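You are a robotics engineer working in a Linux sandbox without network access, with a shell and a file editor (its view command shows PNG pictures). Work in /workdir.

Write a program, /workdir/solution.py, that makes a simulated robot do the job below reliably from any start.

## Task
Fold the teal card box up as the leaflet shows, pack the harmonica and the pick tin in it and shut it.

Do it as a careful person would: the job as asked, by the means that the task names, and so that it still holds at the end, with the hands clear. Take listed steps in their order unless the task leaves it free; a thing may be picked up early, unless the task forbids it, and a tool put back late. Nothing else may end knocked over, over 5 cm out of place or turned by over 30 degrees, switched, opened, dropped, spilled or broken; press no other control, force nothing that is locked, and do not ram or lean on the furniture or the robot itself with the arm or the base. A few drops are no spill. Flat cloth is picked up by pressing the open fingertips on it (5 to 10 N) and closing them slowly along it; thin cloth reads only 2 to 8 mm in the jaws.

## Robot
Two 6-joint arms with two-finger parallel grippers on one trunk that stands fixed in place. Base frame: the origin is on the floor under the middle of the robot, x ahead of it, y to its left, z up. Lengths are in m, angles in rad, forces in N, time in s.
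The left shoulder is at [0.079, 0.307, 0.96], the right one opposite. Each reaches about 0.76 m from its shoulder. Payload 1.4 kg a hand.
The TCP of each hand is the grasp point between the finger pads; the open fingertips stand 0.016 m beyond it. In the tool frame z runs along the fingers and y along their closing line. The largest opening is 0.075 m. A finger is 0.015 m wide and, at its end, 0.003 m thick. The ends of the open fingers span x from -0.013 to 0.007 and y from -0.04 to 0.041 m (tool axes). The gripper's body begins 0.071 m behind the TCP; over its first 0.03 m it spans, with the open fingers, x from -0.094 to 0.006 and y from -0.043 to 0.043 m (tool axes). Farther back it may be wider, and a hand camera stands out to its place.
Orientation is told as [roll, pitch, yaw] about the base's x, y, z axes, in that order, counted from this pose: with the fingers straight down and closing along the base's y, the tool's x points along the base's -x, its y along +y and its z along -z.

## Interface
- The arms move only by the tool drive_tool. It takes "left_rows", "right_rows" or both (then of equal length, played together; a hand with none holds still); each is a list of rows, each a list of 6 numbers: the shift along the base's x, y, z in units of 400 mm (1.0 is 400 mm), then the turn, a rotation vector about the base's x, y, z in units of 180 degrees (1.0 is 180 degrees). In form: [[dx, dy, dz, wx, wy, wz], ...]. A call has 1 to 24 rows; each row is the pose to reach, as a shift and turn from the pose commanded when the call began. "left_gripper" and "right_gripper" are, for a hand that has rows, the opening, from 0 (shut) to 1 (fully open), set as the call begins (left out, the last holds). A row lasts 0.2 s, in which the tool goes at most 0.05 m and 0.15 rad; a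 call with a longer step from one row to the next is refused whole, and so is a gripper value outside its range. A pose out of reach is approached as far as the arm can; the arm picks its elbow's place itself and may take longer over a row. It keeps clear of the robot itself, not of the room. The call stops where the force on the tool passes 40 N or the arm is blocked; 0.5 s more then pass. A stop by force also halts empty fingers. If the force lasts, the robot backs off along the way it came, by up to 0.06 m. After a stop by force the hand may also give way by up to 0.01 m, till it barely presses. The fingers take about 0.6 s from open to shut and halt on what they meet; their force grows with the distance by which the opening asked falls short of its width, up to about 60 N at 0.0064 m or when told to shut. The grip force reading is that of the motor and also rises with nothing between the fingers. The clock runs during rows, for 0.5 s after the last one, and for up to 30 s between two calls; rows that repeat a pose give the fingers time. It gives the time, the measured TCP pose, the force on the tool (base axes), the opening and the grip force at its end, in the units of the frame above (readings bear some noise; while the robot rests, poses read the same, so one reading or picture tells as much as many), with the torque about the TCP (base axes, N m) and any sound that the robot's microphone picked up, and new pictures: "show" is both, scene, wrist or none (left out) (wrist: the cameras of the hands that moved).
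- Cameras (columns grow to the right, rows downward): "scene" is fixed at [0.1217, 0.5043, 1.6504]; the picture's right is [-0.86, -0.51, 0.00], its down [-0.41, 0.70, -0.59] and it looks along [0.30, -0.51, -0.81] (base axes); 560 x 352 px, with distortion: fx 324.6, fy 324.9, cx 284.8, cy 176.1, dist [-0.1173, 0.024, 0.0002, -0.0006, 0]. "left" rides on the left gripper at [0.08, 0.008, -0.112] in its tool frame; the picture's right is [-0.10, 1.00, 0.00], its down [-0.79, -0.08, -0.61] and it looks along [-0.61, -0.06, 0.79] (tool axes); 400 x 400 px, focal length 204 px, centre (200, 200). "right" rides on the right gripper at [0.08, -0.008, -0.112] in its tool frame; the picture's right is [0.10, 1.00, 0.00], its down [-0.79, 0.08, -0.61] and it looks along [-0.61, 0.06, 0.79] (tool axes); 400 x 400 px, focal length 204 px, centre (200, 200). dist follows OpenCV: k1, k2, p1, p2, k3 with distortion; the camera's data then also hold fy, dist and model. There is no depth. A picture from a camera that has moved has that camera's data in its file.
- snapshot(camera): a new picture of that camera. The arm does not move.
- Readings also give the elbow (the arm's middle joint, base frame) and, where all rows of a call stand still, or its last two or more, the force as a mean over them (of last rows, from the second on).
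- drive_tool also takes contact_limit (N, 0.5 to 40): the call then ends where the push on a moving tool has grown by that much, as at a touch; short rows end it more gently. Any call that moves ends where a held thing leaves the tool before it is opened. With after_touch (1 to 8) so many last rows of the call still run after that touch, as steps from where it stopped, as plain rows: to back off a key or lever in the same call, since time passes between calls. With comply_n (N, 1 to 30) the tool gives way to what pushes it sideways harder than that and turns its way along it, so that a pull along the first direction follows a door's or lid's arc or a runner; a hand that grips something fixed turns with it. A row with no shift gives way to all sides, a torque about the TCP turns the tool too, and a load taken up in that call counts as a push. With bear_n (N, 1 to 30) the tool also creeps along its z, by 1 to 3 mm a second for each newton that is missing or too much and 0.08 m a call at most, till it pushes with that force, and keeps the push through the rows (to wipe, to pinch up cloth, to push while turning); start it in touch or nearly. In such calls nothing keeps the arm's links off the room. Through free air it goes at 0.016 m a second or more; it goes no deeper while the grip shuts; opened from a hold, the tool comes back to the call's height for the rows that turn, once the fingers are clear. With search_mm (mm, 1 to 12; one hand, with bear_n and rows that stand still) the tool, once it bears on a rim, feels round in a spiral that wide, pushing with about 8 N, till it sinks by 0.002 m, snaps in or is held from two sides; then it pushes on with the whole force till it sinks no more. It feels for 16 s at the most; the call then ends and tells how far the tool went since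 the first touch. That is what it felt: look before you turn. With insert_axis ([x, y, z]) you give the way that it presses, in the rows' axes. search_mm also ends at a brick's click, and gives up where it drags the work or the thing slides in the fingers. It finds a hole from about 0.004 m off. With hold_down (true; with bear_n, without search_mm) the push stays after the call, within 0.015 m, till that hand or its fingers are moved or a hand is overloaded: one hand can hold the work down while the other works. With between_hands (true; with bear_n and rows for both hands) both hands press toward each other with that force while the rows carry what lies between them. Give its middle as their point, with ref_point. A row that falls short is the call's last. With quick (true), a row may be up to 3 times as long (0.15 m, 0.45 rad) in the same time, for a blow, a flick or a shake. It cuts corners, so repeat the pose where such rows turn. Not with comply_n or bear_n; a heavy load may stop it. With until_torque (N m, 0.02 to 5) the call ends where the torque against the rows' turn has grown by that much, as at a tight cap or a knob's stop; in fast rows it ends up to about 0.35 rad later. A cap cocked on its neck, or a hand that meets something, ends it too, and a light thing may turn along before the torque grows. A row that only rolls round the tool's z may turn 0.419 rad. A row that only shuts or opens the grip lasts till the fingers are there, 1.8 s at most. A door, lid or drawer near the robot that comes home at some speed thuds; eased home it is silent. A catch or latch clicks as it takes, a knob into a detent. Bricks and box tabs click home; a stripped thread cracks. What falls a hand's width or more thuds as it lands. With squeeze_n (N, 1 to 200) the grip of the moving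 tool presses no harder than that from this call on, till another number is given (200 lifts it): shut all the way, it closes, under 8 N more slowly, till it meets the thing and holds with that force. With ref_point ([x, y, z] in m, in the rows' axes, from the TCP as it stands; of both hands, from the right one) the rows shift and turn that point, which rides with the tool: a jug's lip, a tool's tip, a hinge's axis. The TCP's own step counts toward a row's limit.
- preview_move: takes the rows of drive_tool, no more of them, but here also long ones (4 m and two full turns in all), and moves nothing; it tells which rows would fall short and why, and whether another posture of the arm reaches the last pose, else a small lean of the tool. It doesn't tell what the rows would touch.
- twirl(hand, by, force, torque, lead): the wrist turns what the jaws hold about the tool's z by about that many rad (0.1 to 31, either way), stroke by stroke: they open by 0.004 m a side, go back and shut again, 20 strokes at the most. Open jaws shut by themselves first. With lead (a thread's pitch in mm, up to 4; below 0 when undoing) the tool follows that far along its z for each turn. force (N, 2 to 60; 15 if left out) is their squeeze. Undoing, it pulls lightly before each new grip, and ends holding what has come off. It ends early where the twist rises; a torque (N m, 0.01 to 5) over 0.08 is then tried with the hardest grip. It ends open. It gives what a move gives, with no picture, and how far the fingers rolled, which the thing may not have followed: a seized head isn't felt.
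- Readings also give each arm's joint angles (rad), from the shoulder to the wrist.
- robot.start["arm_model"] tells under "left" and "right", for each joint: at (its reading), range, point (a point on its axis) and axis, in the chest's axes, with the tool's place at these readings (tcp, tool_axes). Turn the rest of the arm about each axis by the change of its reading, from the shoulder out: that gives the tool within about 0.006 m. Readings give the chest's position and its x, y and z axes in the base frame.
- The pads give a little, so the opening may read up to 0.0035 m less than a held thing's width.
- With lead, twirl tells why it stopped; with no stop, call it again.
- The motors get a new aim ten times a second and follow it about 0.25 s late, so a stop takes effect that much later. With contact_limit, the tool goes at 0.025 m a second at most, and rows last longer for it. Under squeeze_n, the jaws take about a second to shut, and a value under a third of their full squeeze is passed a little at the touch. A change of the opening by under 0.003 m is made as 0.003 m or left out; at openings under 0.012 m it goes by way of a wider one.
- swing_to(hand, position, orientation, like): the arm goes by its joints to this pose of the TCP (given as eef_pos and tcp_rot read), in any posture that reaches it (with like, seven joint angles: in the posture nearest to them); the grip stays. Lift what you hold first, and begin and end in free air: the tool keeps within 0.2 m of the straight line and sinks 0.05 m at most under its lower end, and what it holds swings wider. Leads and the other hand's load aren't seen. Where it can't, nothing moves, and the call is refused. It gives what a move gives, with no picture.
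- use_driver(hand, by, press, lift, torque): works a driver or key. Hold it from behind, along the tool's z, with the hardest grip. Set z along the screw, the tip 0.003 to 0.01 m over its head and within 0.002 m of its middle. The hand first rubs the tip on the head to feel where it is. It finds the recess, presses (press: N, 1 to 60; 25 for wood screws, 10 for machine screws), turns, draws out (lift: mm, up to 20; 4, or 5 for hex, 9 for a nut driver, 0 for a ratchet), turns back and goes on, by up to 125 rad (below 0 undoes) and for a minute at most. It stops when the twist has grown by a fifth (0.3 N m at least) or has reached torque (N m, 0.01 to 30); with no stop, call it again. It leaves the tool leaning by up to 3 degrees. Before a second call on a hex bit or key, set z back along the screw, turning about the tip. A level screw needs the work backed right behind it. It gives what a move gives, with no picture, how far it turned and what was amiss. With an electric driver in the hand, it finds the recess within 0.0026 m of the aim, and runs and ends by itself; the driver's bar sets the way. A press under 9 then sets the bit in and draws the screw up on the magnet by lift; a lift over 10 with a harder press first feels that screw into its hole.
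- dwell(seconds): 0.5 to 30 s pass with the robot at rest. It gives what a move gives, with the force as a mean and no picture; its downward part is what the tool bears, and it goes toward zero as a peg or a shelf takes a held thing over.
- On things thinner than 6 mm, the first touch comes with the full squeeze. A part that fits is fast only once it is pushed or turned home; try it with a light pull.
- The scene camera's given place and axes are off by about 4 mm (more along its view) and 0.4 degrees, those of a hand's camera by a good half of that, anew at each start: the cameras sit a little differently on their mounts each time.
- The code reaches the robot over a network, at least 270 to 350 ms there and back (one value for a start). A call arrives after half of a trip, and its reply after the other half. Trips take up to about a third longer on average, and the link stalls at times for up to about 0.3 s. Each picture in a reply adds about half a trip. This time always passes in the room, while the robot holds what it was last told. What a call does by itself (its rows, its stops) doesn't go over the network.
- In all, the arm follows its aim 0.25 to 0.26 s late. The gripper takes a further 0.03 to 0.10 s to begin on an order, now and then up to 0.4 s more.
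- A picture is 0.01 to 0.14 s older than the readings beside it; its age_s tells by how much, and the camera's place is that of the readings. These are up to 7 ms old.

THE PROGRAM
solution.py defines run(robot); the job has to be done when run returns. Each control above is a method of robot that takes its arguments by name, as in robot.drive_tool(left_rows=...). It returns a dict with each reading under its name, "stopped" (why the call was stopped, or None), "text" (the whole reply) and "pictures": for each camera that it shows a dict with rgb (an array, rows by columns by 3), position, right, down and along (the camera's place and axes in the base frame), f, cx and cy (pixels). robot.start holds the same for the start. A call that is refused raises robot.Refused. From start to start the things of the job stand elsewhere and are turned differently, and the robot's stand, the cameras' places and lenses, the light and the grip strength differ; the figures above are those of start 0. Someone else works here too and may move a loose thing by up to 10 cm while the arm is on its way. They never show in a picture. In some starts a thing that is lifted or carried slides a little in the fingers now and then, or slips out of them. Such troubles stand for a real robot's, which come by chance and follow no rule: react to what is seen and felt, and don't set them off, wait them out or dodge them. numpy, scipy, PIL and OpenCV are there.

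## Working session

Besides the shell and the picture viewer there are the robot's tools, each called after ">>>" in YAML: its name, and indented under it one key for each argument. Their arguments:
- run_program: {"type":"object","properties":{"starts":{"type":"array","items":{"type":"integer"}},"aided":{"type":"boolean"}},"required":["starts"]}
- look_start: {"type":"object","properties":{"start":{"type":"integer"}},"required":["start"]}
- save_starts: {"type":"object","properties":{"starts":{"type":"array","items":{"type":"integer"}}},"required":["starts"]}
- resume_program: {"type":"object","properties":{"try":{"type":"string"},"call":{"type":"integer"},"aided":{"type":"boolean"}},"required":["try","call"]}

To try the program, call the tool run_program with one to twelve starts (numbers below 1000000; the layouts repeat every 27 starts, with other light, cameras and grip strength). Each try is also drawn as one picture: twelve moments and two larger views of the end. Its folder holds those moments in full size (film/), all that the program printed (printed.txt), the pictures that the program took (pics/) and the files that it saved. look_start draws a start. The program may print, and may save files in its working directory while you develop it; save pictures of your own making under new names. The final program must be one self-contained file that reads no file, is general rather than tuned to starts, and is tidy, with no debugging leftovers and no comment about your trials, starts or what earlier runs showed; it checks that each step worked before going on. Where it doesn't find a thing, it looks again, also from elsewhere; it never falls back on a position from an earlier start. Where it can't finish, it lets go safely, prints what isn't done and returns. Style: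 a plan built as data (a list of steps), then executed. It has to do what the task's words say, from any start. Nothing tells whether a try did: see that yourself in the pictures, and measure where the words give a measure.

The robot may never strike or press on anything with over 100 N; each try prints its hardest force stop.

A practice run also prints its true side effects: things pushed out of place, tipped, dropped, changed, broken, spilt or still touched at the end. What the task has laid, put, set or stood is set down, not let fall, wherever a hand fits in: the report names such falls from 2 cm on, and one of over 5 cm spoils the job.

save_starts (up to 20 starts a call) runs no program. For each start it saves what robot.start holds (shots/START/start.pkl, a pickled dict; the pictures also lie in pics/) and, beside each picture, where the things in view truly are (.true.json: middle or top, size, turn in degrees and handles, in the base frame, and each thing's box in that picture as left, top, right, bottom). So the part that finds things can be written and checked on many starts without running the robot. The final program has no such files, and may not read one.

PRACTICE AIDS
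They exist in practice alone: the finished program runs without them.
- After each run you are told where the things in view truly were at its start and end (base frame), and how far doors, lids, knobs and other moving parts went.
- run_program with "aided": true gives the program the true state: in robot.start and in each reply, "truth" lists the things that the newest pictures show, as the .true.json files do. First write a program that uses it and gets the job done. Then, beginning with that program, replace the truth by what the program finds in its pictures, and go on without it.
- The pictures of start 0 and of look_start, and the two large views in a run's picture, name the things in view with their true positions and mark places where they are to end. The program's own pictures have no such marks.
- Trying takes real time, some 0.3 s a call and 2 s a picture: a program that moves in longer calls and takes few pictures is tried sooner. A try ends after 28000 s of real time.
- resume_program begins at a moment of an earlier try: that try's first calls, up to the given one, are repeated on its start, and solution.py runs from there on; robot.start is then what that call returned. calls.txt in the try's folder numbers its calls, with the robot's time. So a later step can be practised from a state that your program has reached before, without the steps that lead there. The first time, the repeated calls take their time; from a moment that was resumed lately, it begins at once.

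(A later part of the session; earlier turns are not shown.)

```bash
cd /workdir; ls; ls w; wc -l w/*.py; cat w/lib.py
```

```text
pics
runs
shots
solution.py
start0
w
L
a.py
b.py
c.py
cal.pkl
exp.py
k.py
lib.py
lib0.py
m.png
mk.sh
mont.py
s0.png
steps.py
vis.py
world.py
   10 w/a.py
   16 w/b.py
   24 w/c.py
    8 w/exp.py
   15 w/k.py
  108 w/lib.py
   14 w/lib0.py
   14 w/mont.py
   50 w/steps.py
  166 w/vis.py
  132 w/world.py
  557 total
import numpy as np, cv2, json, pickle, os, time
from scipy.spatial.transform import Rotation as Rot
from scipy.optimize import least_squares
np.set_printoptions(precision=4,suppress=True,linewidth=200)
R0=np.diag([-1.,1,-1])
A=np.array
def rpy2R(r): return Rot.from_euler('xyz',r).as_matrix()@R0
def R2rpy(R): return Rot.from_matrix(R@R0).as_euler('xyz')
def rv(v): return cv2.Rodrigues(np.array(v,float))[0]
def lg(R): return Rot.from_matrix(R).as_rotvec()
def Rz(d): return rv([0,0,np.radians(d)])
def Rx(d): return rv([np.radians(d),0,0])
def Ry(d): return rv([0,np.radians(d),0])
def unit(v): v=np.array(v,float); return v/np.linalg.norm(v)
def frame(z,x):
    z=unit(z); y=unit(np.cross(z,x)); return np.c_[np.cross(y,z),y,z]
def ray(p,uv):
    uv=np.array(uv,float).reshape(-1,1,2)
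    K=np.array([[p['f'],0,p['cx']],[0,p.get('fy',p['f']),p['cy']],[0,0,1.]])
    n=cv2.undistortPoints(uv,K,np.array(p.get('dist',np.zeros(5)),float)).reshape(-1,2)
    return n[:,:1]*p['right']+n[:,1:]*p['down']+p['along']
def onz(p,uv,z):
    d=ray(p,uv); return p['position']+d*((z-p['position'][2])/d[:,2:])
class Kin:
    def __init__(s,m,chest):
        k=[0,1,3,4,5,6]
        s.at=A(m['at'])[k]; s.rng=A(m['range'])[k]; s.pt=A(m['point'])[k]+chest; s.ax=A([unit(a) for a in A(m['axis'])[k]])
        s.p=A(m['tcp'])+chest; s.R=Rot.from_matrix(A(m['tool_axes']).T).as_matrix()
    def fk(s,q,jac=False):
        R=np.eye(3); t=np.zeros(3); ax=[]; pt=[]
        for i in range(6):
            ax.append(R@s.ax[i]); pt.append(R@s.pt[i]+t)
            r=rv(s.ax[i]*(q[i]-s.at[i])); t=t+R@(s.pt[i]-r@s.pt[i]); R=R@r
        p=R@s.p+t
        if jac:
            ax=A(ax); return p,R@s.R,np.r_[np.cross(ax,p-A(pt)).T,ax.T]
        return p,R@s.R
    def ik(s,p,R,q):
        q=A(q,float)
        for _ in range(60):
            pp,RR,J=s.fk(q,True); e=np.r_[p-pp,lg(R@RR.T)*.2]; J=J*A([1,1,1,.2,.2,.2])[:,None]
            if np.linalg.norm(e)<1e-5: break
            d=np.linalg.solve(J.T@J+1e-4*np.eye(6),J.T@e); d*=min(1,.4/abs(d).max())
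            q=np.clip(q+d,s.rng[:,0],s.rng[:,1])
        return q,np.linalg.norm(e)
class Bot:
    def __init__(s,robot,cmd=None):
        s.r=robot; s.o=robot.start; s.log=[]
        s.cmd=cmd or {h:s.pose(h) for h in('left','right')}
        s.f=open('log.txt','w'); s.n=0
    def say(s,*a): print(*a,file=s.f,flush=True)
    def pose(s,h): return A(s.o[h+'_eef_pos']),rpy2R(s.o[h+'_tcp_rot'])
    def take(s,o,what=''):
        s.o=o; s.n+=1
        s.log.append((what,o,dict(s.cmd)))
        extra=[l for l in o['text'].split('\n') if not l.startswith(('left_','right_','chest','time:')) and 'joints allow' not in l]
        m=f"#{s.n} t={o['time']} "
        for h in('left','right'):
            if h in what:
                p,R=s.pose(h)
                m+=f"{h[0]} {np.round(p*1e3,1).tolist()} e{np.round((p-s.cmd[h][0])*1e3,1).tolist()} {np.degrees(np.linalg.norm(lg(R@s.cmd[h][1].T))):.1f}d F{o[h+'_wrist_force']} w{o[h+'_width']*1e3:.1f} "
        s.say(m.replace(', ',','),*extra)
        return o
    def save(s): pickle.dump(s.log,open('log.pkl','wb'))
    def swing(s,h,p,R,**k):
        try: o=s.r.swing_to(hand=h,position=[float(x) for x in p],orientation=[float(x) for x in R2rpy(R)],**k)
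        except s.r.Refused as e: s.say('refused',h,p,e); return None
        s.cmd[h]=(A(p,float),R); return s.take(o,'swing '+h)
    def snap(s,c):
        o=s.r.snapshot(camera=c); s.n+=1; s.log.append(('snap',{**s.o,**o},dict(s.cmd))); s.say(f'#{s.n} snap',c); return o
    def rows(s,paths,grip={},**k):
        n=max(len(v) for v in paths.values())
        for i in range(0,n,24):
            kw=dict(k)
            if i+24<n: kw.pop('show',None)
            for h,v in paths.items():
                v=(list(v)+[v[-1]]*n)[:n][i:i+24]; p0,Q=s.cmd[h]
                kw[h+'_rows']=[[float(x) for x in np.r_[(p-p0)/.4,lg(R@Q.T)/np.pi]] for p,R in v]
                if h in grip: kw[h+'_gripper']=float(grip[h])
                s.cmd[h]=v[-1]
            o=s.take(s.r.drive_tool(**kw),'drive '+' '.join(paths))
            if o['stopped'] or 'out of reach' in o['text']:
                s.save(); raise RuntimeError('stopped')
                for h in s.cmd: s.cmd[h]=s.pose(h)
                s.aim={h:s.true(h) for h in s.cmd}
                break
        return o
    def line(s,a,b,step=.03,rstep=.12):
        w=lg(b[1]@a[1].T); n=int(max(1,np.ceil(np.linalg.norm(b[0]-a[0])/step),np.ceil(np.linalg.norm(w)/rstep)))
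        return [(a[0]+(b[0]-a[0])*i/n,rv(w*i/n)@a[1]) for i in range(1,n+1)]
    def go(s,h,p=None,R=None,d=None,step=.03,g=None,hold=0,**k):
        a=s.cmd[h]; p=a[0] if p is None else A(p,float); R=a[1] if R is None else R
        if d is not None: p=p+A(d)
        v=s.line(a,(p,R),step); v+=[v[-1]]*hold
        return s.rows({h:v},{} if g is None else {h:g},**k)
def camR(p): return Rot.from_matrix(np.c_[p['right'],p['down'],p['along']]).as_matrix()
def project(p,P,pos=None,R=None):
    c=(A(P)-(p['position'] if pos is None else pos))@(camR(p) if R is None else R)
    n=c[...,:2]/np.maximum(c[...,2:],1e-3)
    if 'dist' in p:
        k1,k2,p1,p2,k3=p['dist']; x,y=n[...,0],n[...,1]; r=x*x+y*y; rc=np.minimum(r,2); g=1+k1*rc+k2*rc*rc+k3*rc**3
        n=np.stack([x*g+2*p1*x*y+p2*(r+2*x*x),y*g+p1*(r+2*y*y)+2*p2*x*y],-1)
    return n*A([p['f'],p.get('fy',p['f'])])+A([p['cx'],p['cy']])
def angles(b,cam='scene',only=None):
    o=b.r.snapshot(camera=cam); b.n+=1; b.log.append(('snap',{**b.o,**o},dict(b.cmd)))
    d={''.join(w[0] for w in t['name'].split()[3:]):round(t['now']) for t in o.get('truth',[]) if 'now' in t}
    bx=[(t['centre'],t['yaw'],t['tilt']) for t in o.get('truth',[]) if t['name']=='teal card box']
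    b.say(f'#{b.n} {cam}',' '.join(f'{k}={v}' for k,v in d.items() if v or k==only),*bx); return d
```

```bash
cd /workdir; cat w/vis.py; cat w/world.py
```

```text
from scipy.ndimage import map_coordinates
TABLE=.75; THICK=.0016
def mirror(poly): return [(-x,y) for x,y in poly[::-1]]
def both(half): return half+mirror(half)
SIDE=[(86.5,-53.3),(134,-53.3),(134,53.3),(86.5,53.3)]
FEAR=[(89,-53.3),(89,-111.6),(122.3,-111.6),(132.2,-92),(132.2,-53.3)]
BEAR=[(89,53.3),(131.8,53.3),(131.8,87.4),(122.1,106.5),(89,106.5)]
WING=[(82,108),(90,110),(99.5,117.9),(109.4,130.7),(120.8,151.8),(120.8,184.2),(82,200.2)]
# name: parent, point on the crease, axis, outline in the flat blank (mm)
PANELS={'base':(None,(0,0),(1,0),both([(86.5,-56.5),(86.5,56.7)])),
 'rs':('base',(86.5,0),(0,-1),SIDE),'ls':('base',(-86.5,0),(0,1),mirror(SIDE)),
 'rfe':('rs',(110,-53.3),(-1,0),FEAR),'lfe':('ls',(-110,-53.3),(-1,0),mirror(FEAR)),
 'rbe':('rs',(110,53.3),(1,0),BEAR),'lbe':('ls',(-110,53.3),(1,0),mirror(BEAR)),
 'fw':('base',(0,-56.5),(-1,0),both([(87,-103.8),(87,-56.5)])),
 'wt':('fw',(0,-103.8),(-1,0),both([(84.5,-110.5),(84.5,-103.8)])),
 'iw':('wt',(0,-110.5),(-1,0),both([(81.5,-155.5),(84.4,-110.5)])),
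 'bw':('base',(0,56.7),(1,0),both([(87,56.7),(87,103.6)])),
 'l':('bw',(0,103.6),(1,0),both([(83,103.6),(83,206.8)])),
 'lf':('l',(0,206.8),(1,0),both([(77.3,206.8),(65.6,245.2)])),
 'rlw':('l',(82,155),(0,-1),WING),'llw':('l',(-82,155),(0,1),mirror(WING))}
NAMES=list(PANELS); IDX={n:i for i,n in enumerate(NAMES)}
def _samples():
    pts,out,own=[],[],[]; planes=[]
    for i,n in enumerate(NAMES):
        poly=A(PANELS[n][3],float)*1e-3; hs=[]
        for a,b in zip(poly,np.roll(poly,-1,0)):
            L=np.linalg.norm(b-a); nr=A([b[1]-a[1],a[0]-b[0]])/L; hs.append([*nr,nr@a])
            k=max(1,int(L/.004))
            for t in (np.arange(k)+1)/(k+1):
                q=a+(b-a)*t
                if n=='iw' and nr[1]<-.99: q=A([q[0],-.1574 if .032<abs(q[0])<.064 else -.1544])
                pts.append([*q,0]); out.append([*nr,0]); own.append(i)
        planes.append(A(hs))
    return A(pts),A(out),A(own),planes
EDGE,OUT,OWN,HALF=_samples()
def frames(v):
    """v: x,y,z,rx,ry,yaw, then the crease angles -> each panel's rotation and shift."""
    R=np.zeros((len(NAMES),3,3)); t=np.zeros((len(NAMES),3))
    R[0]=rv([0,0,v[5]])@rv([v[3],v[4],0]); t[0]=v[:3]
    for i,n in enumerate(NAMES[1:],1):
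        par,c,ax,_=PANELS[n]; k=IDX[par]; c=A([c[0],c[1],0])*1e-3; r=rv([ax[0]*v[5+i],ax[1]*v[5+i],0])
        R[i]=R[k]@r; t[i]=t[k]+R[k]@(c-r@c)
    return R,t
def boxvec(x,y,yaw,**ang):
    v=np.zeros(5+len(NAMES)); v[:6]=x,y,TABLE+THICK/2,0,0,np.radians(yaw)
    for n,a in ang.items(): v[5+IDX[n]]=np.radians(a)
    return v
def cast(R,t,o,d):
    """Distances along rays d from o to each panel (inf where missed)."""
    D=np.full((len(d),len(NAMES)),np.inf)
    for i in range(len(NAMES)):
        oo=(o-t[i])@R[i]; dd=d@R[i]; s=-oo[2]/np.where(abs(dd[:,2])<1e-9,1e-9,dd[:,2])
        q=oo[:2]+dd[:,:2]*s[:,None]
        hit=(s>0)&(q@HALF[i][:,:2].T<HALF[i][:,2]+3e-4).all(1); D[hit,i]=s[hit]
    return D
def teal(rgb):
    f=rgb.astype('f4'); return ((f[...,1]+f[...,2])/2-f[...,0])/(f.sum(-1)/3+20)
def cuboid(x,y,z): return A([(a,b,c) for a in x for b in y for c in z],float)*1e-3
def hand_hulls(w):
    w=w*500; H=[]
    for m in (1,-1):
        tip=cuboid((-10,6),(m*w,m*(w+3)),(16,)); mid=cuboid((-24,6),(m*w,m*(w+9)),(-15,)); hi=cuboid((-45,6),(m*w,m*(w+21)),(-48,)); top=cuboid((-85,6),(m*w,m*(w+23)),(-71,))
        H+=[np.r_[tip,mid],np.r_[mid,hi],np.r_[hi,top],cuboid((-85,6),(0,m*(w+23)),(-71,-80))]
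    H+=[cuboid((-90,6),(-41,41),(-71,-100)),cuboid((-75,-12),(-31,31),(-105,-250))]
    return H
CAMERA=[cuboid((68,92),(-20,20),(-124,-100)),np.r_[cuboid((70,78),(-12,12),(-118,-110)),cuboid((-14,-12),(-5,5),(-140,-130))]]
def fill_hull(mask,p,P,pos,R):
    c=(P-pos)@R; near=.01
    if (c[:,2]<near).all(): return
    if (c[:,2]<near).any():
        a,b=c[c[:,2]>=near],c[c[:,2]<near]
        s=(a[:,None,2:]-near)/(a[:,None,2:]-b[None,:,2:]); c=np.r_[a,(a[:,None]+(b[None]-a[:,None])*s).reshape(-1,3)]
    uv=np.clip(project(p,c,np.zeros(3),np.eye(3)),-8000,8000)
    cv2.fillConvexPoly(mask,cv2.convexHull(np.round(uv).astype(np.int32)),1)
def sample(img,uv): return map_coordinates(img,[uv[...,1]-.5,uv[...,0]-.5],order=1,cval=np.nan)
class View:
    def __init__(s,name,pic,o):
        s.name=name; s.pic=pic; s.o=o; s.pos=A(pic['position'],float); s.R=camR(pic)
        s.teal=cv2.GaussianBlur(teal(pic['rgb']),(0,0),.6)
        s.lum=cv2.GaussianBlur(np.log(pic['rgb'][...,1:].astype('f4').mean(-1)+8),(0,0),.6)
        s.mask=np.zeros(s.teal.shape,'u1')
        for h in ('left','right'):
            p,R=A(o[h+'_eef_pos']),rpy2R(o[h+'_tcp_rot']); m=np.zeros_like(s.mask)
            for H in hand_hulls(o[h+'_width'])+(CAMERA if h!=name else []): fill_hull(m,pic,H@R.T+p,s.pos,s.R)
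            if h!=name:
                for a,b,r in ((p+R@[-.044,0,-.24],A(o[h+'_elbow']),.045),(A(o[h+'_elbow']),A([.07,.3 if h=='left' else -.3,.93]),.05)):
                    fill_hull(m,pic,np.r_[a+cuboid(*[(-r*1e3,r*1e3)]*3),b+cuboid(*[(-r*1e3,r*1e3)]*3)],s.pos,s.R)
            k=9 if h==name else 5 if name=='scene' else 19
            s.mask|=cv2.dilate(m,np.ones((k,k),'u1'))
        s.mask=s.mask.astype('f4')
    def proj(s,P,cam=None): return project(s.pic,P,*(cam or (s.pos,s.R)))
def outline(v,view,cam):
    """The visible edge samples: index, face offset, picture point, picture normal, and what lies behind (-1: no card)."""
    R,t=frames(v); pos,C=cam; Ro=R[OWN]
    P=np.einsum('nij,nj->ni',Ro,EDGE)+t[OWN]; N=np.einsum('nij,nj->ni',Ro,OUT); Z=Ro[:,:,2]
    d=P-pos; dist=np.linalg.norm(d,axis=1); d/=dist[:,None]; cs=(d*Z).sum(1)
    side=-np.sign(cs)*THICK/2; P=P+Z*side[:,None]
    uv=view.proj(P,cam); tg=view.proj(P+np.cross(Z,N)*1e-3,cam)-uv; n=np.c_[tg[:,1],-tg[:,0]]; ln=np.linalg.norm(n,axis=1)+1e-9; n/=ln[:,None]
    n*=np.sign(((view.proj(P+N*1e-3,cam)-uv)*n).sum(1))[:,None]
    h,w=view.teal.shape
    ok=(d@C[:,2]>.3)&(uv>3).all(1)&(uv<(w-3,h-3)).all(1)&(abs(cs)>.12)
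    k=np.flatnonzero(ok); k=k[sample(view.mask,uv[k])==0]
    T=np.cross(Z[k],N[k]); e=np.cross(T,d[k]); e/=np.linalg.norm(e,axis=1)[:,None]+1e-9; e*=np.sign((e*N[k]).sum(1))[:,None]
    px=1/view.pic['f']
    D=cast(R,t,pos,d[k]-e*px); D[np.arange(len(k)),OWN[k]]=np.inf
    seen=D.min(1)>dist[k]-.0015
    D=np.minimum(cast(R,t,pos,d[k]+e*px*3),cast(R,t,pos,d[k]+e*px*1.5)); D[np.arange(len(k)),OWN[k]]=np.inf
    behind=np.where(np.isfinite(D.min(1)),D.argmin(1),-1); gap=D.min(1)-dist[k]
    flat=(behind>=0)&(abs((R[behind][:,:,2]*Z[k]).sum(1))>.93)&(gap<.012)
    keep=seen&~flat&~((behind>=0)&(gap<-.012)); k=k[keep]
    return k,side[k],uv[k],n[k],behind[keep]
def match(view,uv,n,behind,reach,inner=True):
    """Offsets along the normals to the best edge in the picture, and weights."""
    s=np.arange(-reach-1,reach+1.01,.25); q=uv[:,None]+n[:,None]*s[:,None]
    bad=~(sample(view.mask,q)==0); sil=behind<0
    T=sample(view.teal,q); T[bad]=np.nan; L=sample(view.lum,q)
    g=np.where(sil[:,None],(T[:,:-8]-T[:,8:])/.3*(T[:,:-8]>.15),abs(L[:,:-8]-L[:,8:])/.25*(np.minimum(T[:,:-8],T[:,8:])>.08)*inner)
    g=np.nan_to_num(g); s=s[4:-4]
    k=(g*np.exp(-.5*(s/(1.2*reach))**2)).argmax(1); best=g[np.arange(len(k)),k]
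    w=np.clip((best-.3)/.4,0,1)*(k>0)*(k<len(s)-1)*np.where(sil,1,.5)
    return s[k],w
def shift_search(view,uv,n,behind,reach):
    sil=behind<0; uv,n=uv[sil],n[sil]
    if len(uv)<20: return np.zeros(2)
    T=cv2.GaussianBlur(np.clip(view.teal/.35,0,1),(0,0),2); T[view.mask>0]=np.nan
    g=np.arange(-reach,reach+1,2.); S=np.stack(np.meshgrid(g,g),-1).reshape(-1,1,2)
    sc=np.nan_to_num(sample(T,uv[::2]+S-5*n[::2])-sample(T,uv[::2]+S+5*n[::2])).sum(1)
    return S[(sc*(1-.1*(np.linalg.norm(S[:,0],axis=1)/reach)**2)).argmax(),0]
def fit(views,state,x,sigma,reaches,pre=0,inner=True,deps=None):
    """Robust edge fit. state(x,i) gives the box vector and view i's camera; sigma is x's prior spread about its start."""
    x=A(x,float); x0=x.copy(); sigma=A(sigma,float)
    for it,reach in enumerate(reaches):
        M=[]
        for i,view in enumerate(views):
            v,cam=state(x,i); k,side,uv,n,behind=outline(v,view,cam)
            sh=shift_search(view,uv,n,behind,pre) if pre and it==0 else np.zeros(2)
            s,w=match(view,uv+sh,n,behind,reach,inner); L=EDGE[k]+np.outer(side,[0,0,1])
            def res(x,i=i,view=view,k=k,L=L,n=n,to=uv+sh+n*s[:,None]):
                v,cam=state(x,i); R,t=frames(v)
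                return ((view.proj(np.einsum('nij,nj->ni',R[OWN[k]],L)+t[OWN[k]],cam)-to)*n).sum(1)
            r=res(x); J=np.zeros((len(k),len(x)))
            for j in (range(len(x)) if deps is None else deps[i]):
                e=np.zeros(len(x)); e[j]=1e-5; J[:,j]=(res(x+e)-r)/1e-5
            M.append((r,J,w,k,behind))
        r,J,w=[np.concatenate([m[j] for m in M]) for j in range(3)]; dx=np.zeros(len(x)); ww=w
        for c in np.geomspace(reach+pre*(it==0),max(.6,reach/5),7):
            ww=w/(1+((r+J@dx)/c)**2)/max(1.5,c)**2; H=J.T@(J*ww[:,None])+np.diag(sigma**-2)
            dx=-np.linalg.solve(H,J.T@(ww*r)+(x-x0)/sigma**2)
        x=x+dx
    good=[(m[2]>0)&(abs(m[0]+m[1]@dx)<1.3) for m in M]
    return x,H,[(m[3],g,m[4]) for m,g in zip(M,good)]
def nudge(view,d,cam=None):
    """The camera turned by d[3:] about the fingertips and shifted by d[:3]."""
    pos,R=cam or (view.pos,view.R); c=pos+R[:,2]*.14*(view.name!='scene'); r=rv(d[3:])
    return c+r@(pos-c)+d[:3],r@R
def draw(view,v,cam=None,sc=2,good=None):
    cam=cam or (view.pos,view.R); im=cv2.resize(view.pic['rgb'][...,::-1],None,fx=sc,fy=sc,interpolation=cv2.INTER_CUBIC)
    k,side,uv,n,behind=outline(v,view,cam); s,w=match(view,uv,n,behind,3)
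    cv2.drawContours(im,[(c*sc).astype(np.int32) for c in cv2.findContours(view.mask.astype('u1'),cv2.RETR_LIST,cv2.CHAIN_APPROX_SIMPLE)[0]],-1,(255,0,0),1)
    for q,b,g in zip(uv,behind,(w>0)&(abs(s)<1.3)): cv2.circle(im,tuple(int(a) for a in q*sc),1,((0,255,255) if b<0 else (255,255,255)) if g else (0,0,255),-1)
    return im if view.name=='scene' else im[::-1,::-1].copy()
def mont(ims,cols,f='/workdir/w/m.png'):
    H=max(i.shape[0] for i in ims); W=max(i.shape[1] for i in ims)
    ims=[cv2.copyMakeBorder(i,0,H-i.shape[0],0,W-i.shape[1],0) for i in ims]
    while len(ims)%cols: ims.append(ims[0]*0)
    cv2.imwrite(f,np.vstack([np.hstack(ims[i:i+cols]) for i in range(0,len(ims),cols)]))
HANDS=('left','right'); SGN={'left':-1,'right':1}; OTHER={'left':'right','right':'left'}
JOINTS=[0,1,3,4,5,6]; Q0=A([0,.3,1.6,1.2,1.57,0])
TIP=A([-.002,0,.016]); STIFF=A([80,75,75,10.5,10.3,10.3]); Z3=np.zeros(3)
class Arm(Kin):
    def __init__(s,m,chest):
        super().__init__(m,chest); s.off=np.zeros(6); s.mount=np.zeros(3); s.q=Q0.copy(); s.cmd=None; s.aim=None
    def fix(s,q,off):
        p0,Q=s.fk(q); p1,R=s.fk(q+off); r=R@Q.T; return r,p1-r@p0
    def solve(s,p,R,q=None):
        for q0 in ([] if q is None else [q])+[Q0]:
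            q,e=s.ik(p,R,q0)
            if e<3e-4: break
        return q,e
def tool(h,lean=0,to=0,roll=0):
    """Orientation in the box frame. roll: about the vertical from camera-toward-robot; lean: degrees off vertical, the wrist toward azimuth `to` (0: -Y, 90: the hand's own side)."""
    m=SGN[h]; R=Rz(roll*m)@frame([0,0,-1],[0,-1,0]); d=Rz(to*m)@[0,-1,0]
    return rv(np.cross([0,0,1],d)*np.radians(lean))@R
class World(Bot):
    def __init__(s,robot):
        s.r=robot; s.o=robot.start; s.log=[]; s.f=open('log.txt','w'); s.n=0
    def begin(s):
        o=s.o; s.arm={h:Arm(o['arm_model'][h],A(o['chest position'])) for h in HANDS}
        s.cmd={h:s.pose(h) for h in HANDS}; s.aim=dict(s.cmd); s.box=None
    def dump(s,name):
        d={k:v for k,v in s.__dict__.items() if k not in('r','f','log','o','arm')}; d['arm']={h:a.__dict__ for h,a in s.arm.items()}
        pickle.dump(d,open(f'state_{s.n}.pkl','wb')); s.say(f'== {name} done at call {s.n}')
    def load(s,f):
        d=pickle.load(open(f,'rb')); arms=d.pop('arm'); s.__dict__.update(d); s.arm={}
        for h in arms: s.arm[h]=Arm.__new__(Arm); s.arm[h].__dict__.update(arms[h])
    def joints(s,h,o=None): return A((o or s.o)[h+'_joint angles'])[JOINTS]
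    def true(s,h):
        p,R=s.pose(h); r,t=s.arm[h].fix(s.joints(h),s.arm[h].off); return r@p+t,r@R
    def cam(s,view,off=None,mount=None):
        if view.name=='scene': return nudge(view,s.scene_fix)
        a=s.arm[view.name]; r,t=a.fix(s.joints(view.name,view.o),a.off if off is None else off)
        return r@(view.pos+rpy2R(view.o[view.name+'_tcp_rot'])@(a.mount if mount is None else mount))+t,r@view.R
    def view(s,c):
        o=s.snap(c); V=View(c,o['pictures'][c],s.o); V.truth=o.get('truth'); s.log[-1][1]['box']=s.box; return V
    def B(s,x,y,z): return A([*s.box[:2],TABLE])+rv([0,0,s.box[5]])@A([x,y,z])*1e-3
    def inbox(s,P): return (P-A([*s.box[:2],TABLE]))@rv([0,0,s.box[5]])*1e3
    def at(s,P,R,t=TIP,F=Z3):
        Rb=rv([0,0,s.box[5]]); R=Rb@R; return s.B(*P)-R@t,R,Rb@A(F,float)
    def tip(s,h,t=TIP): p,R=s.true(h); return s.inbox(p+R@t)
    def toread(s,h,poses):
        a=s.arm[h]; q=s.joints(h)+a.off; out=[]
        for p,R,*F in poses:
            q,e=a.solve(p,R,q); lead=-a.off
            if F and np.any(F[0]): lead=lead+a.fk(q,True)[2].T@np.r_[F[0],np.cross(R@TIP,F[0])]/STIFF
            if e>3e-4 or ((q+lead<a.rng[:,0]).any() or (q+lead>a.rng[:,1]).any()): s.say('  !! reach',h,np.round(s.inbox(p)),f'{e*1e3:.1f}',np.round(q+lead,2))
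            r,t=a.fix(q,lead); out.append((r@p+t,r@R))
        return out
    def take(s,o,what=''):
        s.o=o; s.n+=1; s.log.append((what,o,dict(s.cmd)))
        extra=[l for l in o['text'].split('\n') if not l.startswith(('left_','right_','chest','time:')) and 'joints allow' not in l and not l.startswith('stops so far')]
        m=f"#{s.n} "
        for h in HANDS:
            if h in what:
                p,R=s.pose(h); Rb=rv([0,0,s.box[5]]); f=lambda v:','.join(f'{a:.0f}' for a in v)
                m+=f"{h[0]} {f(s.tip(h))} e {f((p-s.cmd[h][0])@Rb*1e3)} F {f(A(o[h+'_wrist_force'])@Rb)} w{o[h+'_width']*1e3:.1f} "
        s.say(m,*extra); return o
    def jump(s,h,pose):
        o=s.swing(h,*s.toread(h,[pose])[0])
        if o: s.aim[h]=pose
        return o
    def move(s,paths,grip={},step=.03,hold=0,t=TIP,**k):
        """paths: hand -> list of true TCP poses; the fingertips go straight between them."""
        n=max(map(len,paths.values())); out={h:[] for h in paths}; last=dict(s.aim); full=lambda v:(*v,Z3)[:3]
        for i in range(n):
            seg={h:(full(last[h]),full(v[min(i,len(v)-1)])) for h,v in paths.items()}
            m=max(max(1,int(np.ceil(max((np.linalg.norm(b[0]-a[0])+np.linalg.norm(b[2]-a[2])*.004)/step,(np.linalg.norm(lg(b[1]@a[1].T))+np.linalg.norm(b[2]-a[2])*.02)/.13)))) for a,b in seg.values())
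            for h,(a,b) in seg.items():
                w=lg(b[1]@a[1].T); pa,pb=a[0]+a[1]@t,b[0]+b[1]@t
                for j in range(1,m+1): R=rv(w*j/m)@a[1]; out[h].append((pa+(pb-pa)*j/m-R@t,R,a[2]+(b[2]-a[2])*j/m))
                last[h]=b
        s.aim=last
        return s.rows({h:s.toread(h,v+[v[-1]]*hold) for h,v in out.items()},grip,**k)
    def path(s,h,pts,R,t=TIP,g=None,**k):
        """pts: (x,y,z[,fx,fy,fz][,R])"""
        P=[]
        for p in pts:
            if np.ndim(p[-1])==2: R=p[-1]; p=p[:-1]
            P.append(s.at(p[:3],R,t,p[3:] if len(p)>3 else Z3))
        return s.move({h:P},{} if g is None else {h:g},t=t,**k)
    def grip(s,h,g,hold=3,**k): return s.move({h:[s.aim[h]]},{h:g},hold=hold,**k)
    def calibrate(s):
        views=[]; c=s.box[:2]
        for h in HANDS:
            m=SGN[h]; s.grip(h,0,0); s.jump(OTHER[h],(A([.3,.36*m,.95]),R0))
            for roll,lean,to,d in ((0,15,40,(-40,-20,110)),(60,25,70,(0,-50,90)),(-50,20,20,(-50,-10,90)),(110,25,60,(0,-50,80)),(30,30,90,(-40,-60,120)),(60,8,40,(-40,-70,80))):
                R=Rz(-90)@tool(h,lean,to,roll)
                if s.jump(h,(A([c[0]+d[0]*1e-3,c[1]+m*d[1]*1e-3,TABLE+d[2]*1e-3]),R)): views.append(s.view(h))
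        s.jump('right',(A([.3,-.36,.95]),R0)); sc=s.view('scene')
        box=s.box.copy(); M=[]
        for V in views+[sc]:
            x,H,g=fit([V],lambda x,i:(box,nudge(V,x)),np.zeros(6),[.012]*3+[.06]*3,(14,10,6,3,2),pre=36)
            if g[0][1].sum()>60 and g[0][1].mean()>.7:
                M.append((V,nudge(V,x),np.linalg.cholesky(np.linalg.inv(np.linalg.inv(H*4)+np.diag([.0015*(V.name!='scene')+1e-4]*3+[.005*(V.name!='scene')+1e-4]*3)**2)).T))
        def res(x):
            r=rv([0,0,x[2]]); out=[x/A([.02,.02,.05]+([.025]*6+[.0025]*3)*2+[.003]*3+[.005]*3)]
            for V,(pos,R),W in M:
                pos=r@(pos-box[:3])+box[:3]+[x[0],x[1],0]; R=r@R; k=3+9*HANDS.index(V.name) if V.name!='scene' else 21
                p2,R2=nudge(V,x[21:]) if V.name=='scene' else s.cam(V,x[k:k+6],x[k+6:k+9]); L=.14*(V.name!='scene')
                out.append(W@np.r_[p2+R2[:,2]*L-pos-R[:,2]*L,lg(R2@R.T)])
            return np.concatenate(out)
        x=least_squares(res,np.zeros(27),x_scale=.01,loss='soft_l1',f_scale=2).x
        s.box[[0,1,5]]+=x[:3]; s.scene_fix=x[21:]
        for h,k in zip(HANDS,(3,12)):
            a=s.arm[h]; a.off,a.mount=x[k:k+6],x[k+6:k+9]; s.say(h,np.round(np.degrees(a.off),2),np.round(a.mount*1e3,1))
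            r,t=a.fix(s.joints(h),a.off); s.aim[h]=(r@s.cmd[h][0]+t,r@s.cmd[h][1])
        s.say('calibrated',len(M),s.box[:2],np.degrees(s.box[5]))
    def truth(s,cams=HANDS,use=True):
        T={}
        for c in cams:
            V=s.view(c); T.update({t['name']:t for t in V.truth})
        d={''.join(w[0] for w in n.split()[3:]):t['now'] for n,t in T.items() if 'now' in t and 'teal' in n}
        b=T.get('teal card box')
        s.log[-1][1]['alltruth']=T
        s.say('   T',' '.join(f'{k}={v:.0f}' for k,v in d.items() if abs(v)>1),b and (b['centre'],b['yaw'],b['tilt']))
        if use:
            for k,v in d.items(): s.box[5+IDX[k]]=np.radians(v)
            if b: s.box[:2]=b['centre'][:2]; s.box[5]=np.radians(b['yaw'])
        return d
    def push(s,h,P,t=TIP,tol=1.5,n=4,gain=.8,along=None,cap=10,**k):
        """Bring the fingertip to P (box mm) against a load by pushing harder."""
        for _ in range(n):
            e=A(P,float)-s.tip(h,t)
            if along is not None: e=unit(along)*max(0,e@unit(along))
            if np.linalg.norm(e)<tol: break
            p,R,F=(*s.aim[h],Z3)[:3]; J=s.arm[h].fk(s.joints(h),True)[2][:3]; e=rv([0,0,s.box[5]])@e*1e-3; C=J@(J/STIFF).T
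            F=F+gain*(np.linalg.solve(C,e) if along is None else e*(e@e)/(e@C@e))
            s.move({h:[(p,R,F*min(1,cap/np.linalg.norm(F)))]},**k)
        return P-s.tip(h,t)
```

```bash
cd /workdir; cat w/steps.py; cat w/exp.py; cat w/mk.sh w/L w/mont.py; ls runs
```

```text
def cs(a): return np.cos(np.radians(a)),np.sin(np.radians(a))
def hold(w,o,X,Y,F=15,lean=25,to=80):
    Rh=tool(o,lean,to,0); up(w,o); w.path(o,[(X,Y,80),(X,Y,15),(X,Y,0),(X,Y,0,0,0,-F)],Rh,g=0)
def up(w,h,z=80):
    p,R=w.aim[h][:2]; d=z*1e-3+TABLE-(p+R@TIP)[2]
    if d>0: w.move({h:[(p,R),(p+[0,0,d],R)]})
def lift_side(w,h,N=13,lean=8):
    m=SGN[h]; hold(w,OTHER[h],-m*15,0,17)
    O=lambda out:Ry(m*out)@tool(h)
    R=O(lean); t=A([-.002,-m*.019,.016]); up(w,h)
    def arc(a,r,N,F,R): c,s=cs(a); return m*(86.5+r*c),0,r*s,-m*(N*c+F*s),0,F*c-N*s,R
    def show(): w.say('     tip',np.round(w.tip(h,t),1),'rot',np.round(np.degrees(lg(rv([0,0,-w.box[5]])@w.true(h)[1]@tool(h).T)),1))
    w.path(h,[(m*148,0,70),(m*146,0,0),(m*146,0,0,0,0,-7)],R,t,g=.5,step=.025)
    w.path(h,[(m*132,0,0,-m*N,0,-7)],R,t,step=.012); show()
    w.path(h,[arc(a,45,N,F,R) for a,F in ((5,3),(15,4.5),(28,5.5))],R,t,step=.025); show()
    for F in (7,8.5,10):
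        if w.tip(h,t)[2]>19: break
        w.path(h,[arc(28,45,N,F,R)],R,t); show()
    w.truth([h])
    w.path(h,[arc(25,47,0,0,R),(m*150,0,35)],R,t); w.truth([h])
    R=O(25)
    w.path(h,[(m*148,0,0),(m*146,0,0,0,0,-3),(m*130,0,0,-m*4,0,-2)],R,t,step=.015); show()
    w.path(h,[arc(15,44,4,2.5,R),arc(30,44,2,2.5,O(35)),arc(50,43,0,2.5,O(40))],R,t,step=.02); show(); w.truth([h])
    if w.box[5+IDX[h[0]+'s']]<.5: return
    R=O(40)
    w.path(h,[arc(a,r,0,2.5,R) for a,r in ((70,41),(90,39),(110,38),(128,38))],R,t); w.truth([h])
    w.push(h,arc(128,38,0,0,R)[:3],t,along=(-m,0,-1)); w.grip(h,.5,hold=12); w.truth([h])
    w.path(h,[arc(100,40,0,0,R),arc(70,42,0,0,R),(m*130,0,45)],R,t); w.truth([h])
def ear(w,h,e):
    m=SGN[h]; r=45 if e<0 else 40; R=tool(h,28,45,-50) if e<0 else tool(h,22,95,0); end=118 if e<0 else 110
    def arc(a,z=12,F=0): c,s=cs(a); return m*(88-r*s),e*(53.3+r*c),z,-m*F*c,-e*F*s,0
    up(w,h); w.path(h,[(m*125,e*92,80),(m*120,e*94,12)],R,g=0)
    w.path(h,[arc(a,12,1) for a in np.linspace(0,end,6)],R,step=.02,hold=12); w.truth([h])
    w.path(h,[arc(90),arc(65),arc(45),arc(45,80)],R); w.truth([h])
def tilt_box(w,o,Y=15):
    m=SGN[o]; a=np.degrees(w.box[5+IDX[o[0]+'s']]); O=lambda a:tool(o,90-a,90,0)
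    def on(a,r,dz=0): c,s=cs(a); return m*(86.5+r*c),Y,r*s+dz,O(a)
    up(w,o); w.path(o,[on(a,90),on(a,16)],None,g=.4); w.grip(o,0,5)
    w.path(o,[on(a-10,16,15),on(a-32,16,35)],None,step=.015); w.truth(use=False)
    def back():
        w.path(o,[on(a-20,16,15),on(a-5,16,4)],None,step=.015); w.grip(o,.4,3); w.path(o,[on(a,90)],None)
    return back
def front_up(w,h):
    o=OTHER[h]; m=SGN[h]; R=tool(h,52,90,15); t=A([-.002,-m*.011,.016]); up(w,h); w.path(h,[(m*125,-125,80)],R,t,g=.3)
    back=tilt_box(w,o)
    w.path(h,[(m*120,-125,8),(m*62,-125,8)],R,t); back(); w.truth()
    hold(w,o,0,-20,17); w.truth()
    def arc(a,r,F): c,s=cs(a); return m*62,-56.5-r*c,r*s,0,F*s,F*c
    w.path(h,[arc(a,68,3) for a in (20,40,60,78)],R,t,step=.02,hold=10); w.truth()
    w.path(h,[arc(60,68,0),arc(35,75,0)],R,t); w.truth()
def run(robot):
    w=World(robot); w.load('/workdir/runs/021_start3/state_82.pkl')
    for h in HANDS[::-1]:
        if h=='left': hold(w,OTHER[h],-SGN[h]*25,0)
        for e in (-1,1): ear(w,h,e)
        w.dump(h)
    front_up(w,'right'); w.dump('front')
    w.save()
#!/bin/bash
cd /workdir; cat w/lib.py w/vis.py w/world.py w/steps.py w/exp.py > solution.py
#!/bin/bash
d=$(ls -d /workdir/runs/* | sort | tail -1); [ -n "$1" ] && d=$(ls -d /workdir/runs/$1*|head -1); echo $d; grep -v ' snap ' $d/log.txt | cut -c1-200 | tail -n ${2:-200}; grep -A20 Traceback $d/printed.txt | tail -8
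import cv2,glob,sys,numpy as np,os
# mont.py run cols scale pattern...
run=glob.glob(f'/workdir/runs/{int(sys.argv[1]):03d}_*')[0]; cols=int(sys.argv[2]); sc=float(sys.argv[3])
fs=[f for p in sys.argv[4:] for f in sorted(glob.glob(f'{run}/pics/{p}.png'))]
ims=[]
for f in fs:
    im=cv2.imread(f)
    if 'scene' not in f: im=im[::-1,::-1]
    im=cv2.resize(im,None,fx=sc,fy=sc,interpolation=cv2.INTER_CUBIC if sc>1 else cv2.INTER_AREA)
    cv2.putText(im,os.path.basename(f)[:-4],(3,14),0,.5,(0,255,255),1); ims.append(im)
H=max(i.shape[0] for i in ims); W=max(i.shape[1] for i in ims)
ims=[cv2.copyMakeBorder(i,0,H-i.shape[0],0,W-i.shape[1],0) for i in ims]
while len(ims)%cols: ims.append(ims[0]*0)
cv2.imwrite('/workdir/w/m.png',np.vstack([np.hstack(ims[i:i+cols]) for i in range(0,len(ims),cols)]))
003_start0
004_start17
005_start17
006_start17
007_start17
008_start17
009_start17
010_start17
011_start17
011_start3
012_start3
013_start3
014_start3
015_start3
016_start3
017_start3
018_start3
019_start3
020_start3
021_start3
022_start3
023_start3
024_start3
```

```bash
cd /workdir; ls start0 start0/pics pics runs/024_start3 runs/024_start3/film | head -80; w/L 024; cat runs/013_start3/solution.py | tail -30
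```

```text
pics:

runs/024_start3:
calls.txt
film
film.png
log.pkl
log.txt
pics
printed.txt
solution.py
state_93.pkl

runs/024_start3/film:
00_110s.png
01_120s.png
02_120s.png
03_131s.png
04_131s.png
05_139s.png
06_139s.png
07_148s.png
08_148s.png
09_159s.png
10_159s.png
11_162s.png

start0:
pics

start0/pics:
000_left.json
000_left.png
000_right.json
000_right.png
000_scene.json
000_scene.png
/workdir/runs/024_start3
#83 r 116,-1,77 e 1,-1,-3 F -1,-5,-1 w38.0 
#84 r 120,-92,15 e -0,2,3 F 0,-1,2 w0.0 
#85 r 42,-62,14 e -7,-35,1 F 1,-10,8 w0.0 
   T rfe=113 ls=72 rs=90 ([0.417, -0.013, 0.751], -89.0, 0)
#87 r 56,-88,79 e -1,-2,-0 F 2,-1,-2 w0.0 
   T rfe=63 ls=72 rs=73 ([0.417, -0.013, 0.751], -89.0, 0)
#89 r 120,98,14 e 0,3,2 F -3,11,0 w0.0 
#90 r 53,44,10 e 0,11,-1 F 1,4,-1 w0.0 
   T rbe=138 rs=72 ls=72 rfe=63 ([0.417, -0.013, 0.751], -89.0, 0)
#92 r 59,79,75 e -0,-2,-5 F 3,-9,0 w0.0 
   T rbe=77 ls=72 rs=68 rfe=63 ([0.417, -0.013, 0.751], -89.0, 0)
== right done at call 93
#94 r 27,-2,-2 e -32,30,48 F -0,-1,17 w0.0 
#95 l -11,-3,77 e -1,-1,-3 F -1,-1,-1 w0.0 
#96 l -120,-92,16 e -0,1,4 F -1,1,5 w0.0 
#97 l -44,-53,15 e 5,-26,1 F -1,-7,6 w0.0 
   T lfe=118 rs=68 rfe=63 rbe=76 ls=88 ([0.424, -0.014, 0.751], -93.0, 0)
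#99 l -57,-87,76 e -0,-2,-4 F -0,0,-3 w0.0 
   T rs=68 lfe=66 rfe=63 rbe=76 ls=72 ([0.424, -0.014, 0.751], -93.0, 0)
  !! reach left [-131.   91.   95.] 1.6 [0.26 1.35 0.23 1.5  1.2  0.2 ]
#101 l -120,93,13 e -0,-1,1 F 1,11,-1 w0.0 
#102 l -53,42,11 e -1,10,1 F 1,4,0 w0.0 
   T lbe=131 ls=74 rs=68 rfe=63 rbe=76 ([0.424, -0.014, 0.751], -93.0, 0)
  !! reach left [-66.  80.  72.] 0.5 [0.38 1.39 0.23 1.41 1.21 0.33]
  !! reach left [-66.  80.  95.] 3.3 [0.38 1.35 0.23 1.44 1.21 0.34]
#104 l -58,82,58 e 2,1,-22 F 1,0,-1 w0.0  left hand out of reach, approached as far as the arm can: row 6 (row 6: the arm can't take that pose from this posture; short by 0.024 m and 0.0 rad)
           ~~~~~~^^^^^^^^^^^^^^^^^^^^^^^^^^^^^^^^^^^^^^^^^^
  File "solution.py", line 350, in move
    return s.rows({h:s.toread(h,v+[v[-1]]*hold) for h,v in out.items()},grip,**k)
           ~~~~~~^^^^^^^^^^^^^^^^^^^^^^^^^^^^^^^^^^^^^^^^^^^^^^^^^^^^^^^^^^^^^^^^
  File "solution.py", line 83, in rows
    s.save(); raise RuntimeError('stopped')
              ^^^^^^^^^^^^^^^^^^^^^^^^^^^^^
RuntimeError: stopped
    w.move({h:[w.at((SGN[h]*75,0,z),Rs[h])] for h in HANDS},step=.02)
    for _ in range(2):
        w.move({h:[(w.aim[h][0]+.8*(w.B(SGN[h]*75,0,0)-w.B(*w.tip(h)))*[1,1,0],w.aim[h][1])] for h in HANDS},step=.02)
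    w.truth(use=False)
    w.move({h:[w.at((SGN[h]*75,0,z/2),Rs[h]),w.at((SGN[h]*80,0,70),Rs[h])] for h in HANDS})
    w.truth()
def hold(w,o,X,Y,z=-42,lean=25,to=80):
    Rh=tool(o,lean,to,0); w.path(o,[(X,Y,70)],Rh,g=0); w.path(o,[(X,Y,10),(X,Y,z)],Rh,step=.015)
def lift_side(w,h):
    m=SGN[h]; hold(w,OTHER[h],-m*10,0)
    R=tool(h,17,90,0); t=A([-.002,-m*.019,.016])
    w.path(h,[(m*148,0,50),(m*146,0,-10)],R,t,g=.5,step=.02)
    w.path(h,[(m*80,0,-7)],R,t,step=.01)
    w.path(h,[(m*x,0,z) for x,z in ((78,10),(77,20),(75,28),(72,36))],R,t)
    w.truth([h])
    w.path(h,[(m*105,0,55),(m*160,0,60)],R,t,g=.5)
    w.truth([h])
def raise_side(w,h):
    m=SGN[h]; R=tool(h,40,90,0)
    w.path(h,[(m*160,0,30),(m*150,0,-3),(m*125,0,-1),(m*100,0,14),(m*85,0,30)],R,g=0,step=.015); w.truth([h])
    for x in (88,82,78):
        w.push(h,(m*x,0,32),R,along=(-m,0,0)); w.truth([h])
    w.path(h,[(m*130,0,40)],R); w.truth([h])
def run(robot):
    w=World(robot); w.load('/workdir/runs/012_start3/state_31.pkl')
    Rs={h:tool(h,25,50,0) for h in HANDS}
    for h in HANDS: w.jump(h,w.at((SGN[h]*75,0,50),Rs[h]))
    drag(w,(.385,0,-np.pi/2)); w.dump('drag')
    for h in HANDS: lift_side(w,h); raise_side(w,h); w.path(h,[(SGN[h]*130,0,90)],tool(h,30,90,0)); w.path(OTHER[h],[(-SGN[h]*40,0,90)],tool(OTHER[h],25,80,0)); w.dump(h)
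    w.save()
```

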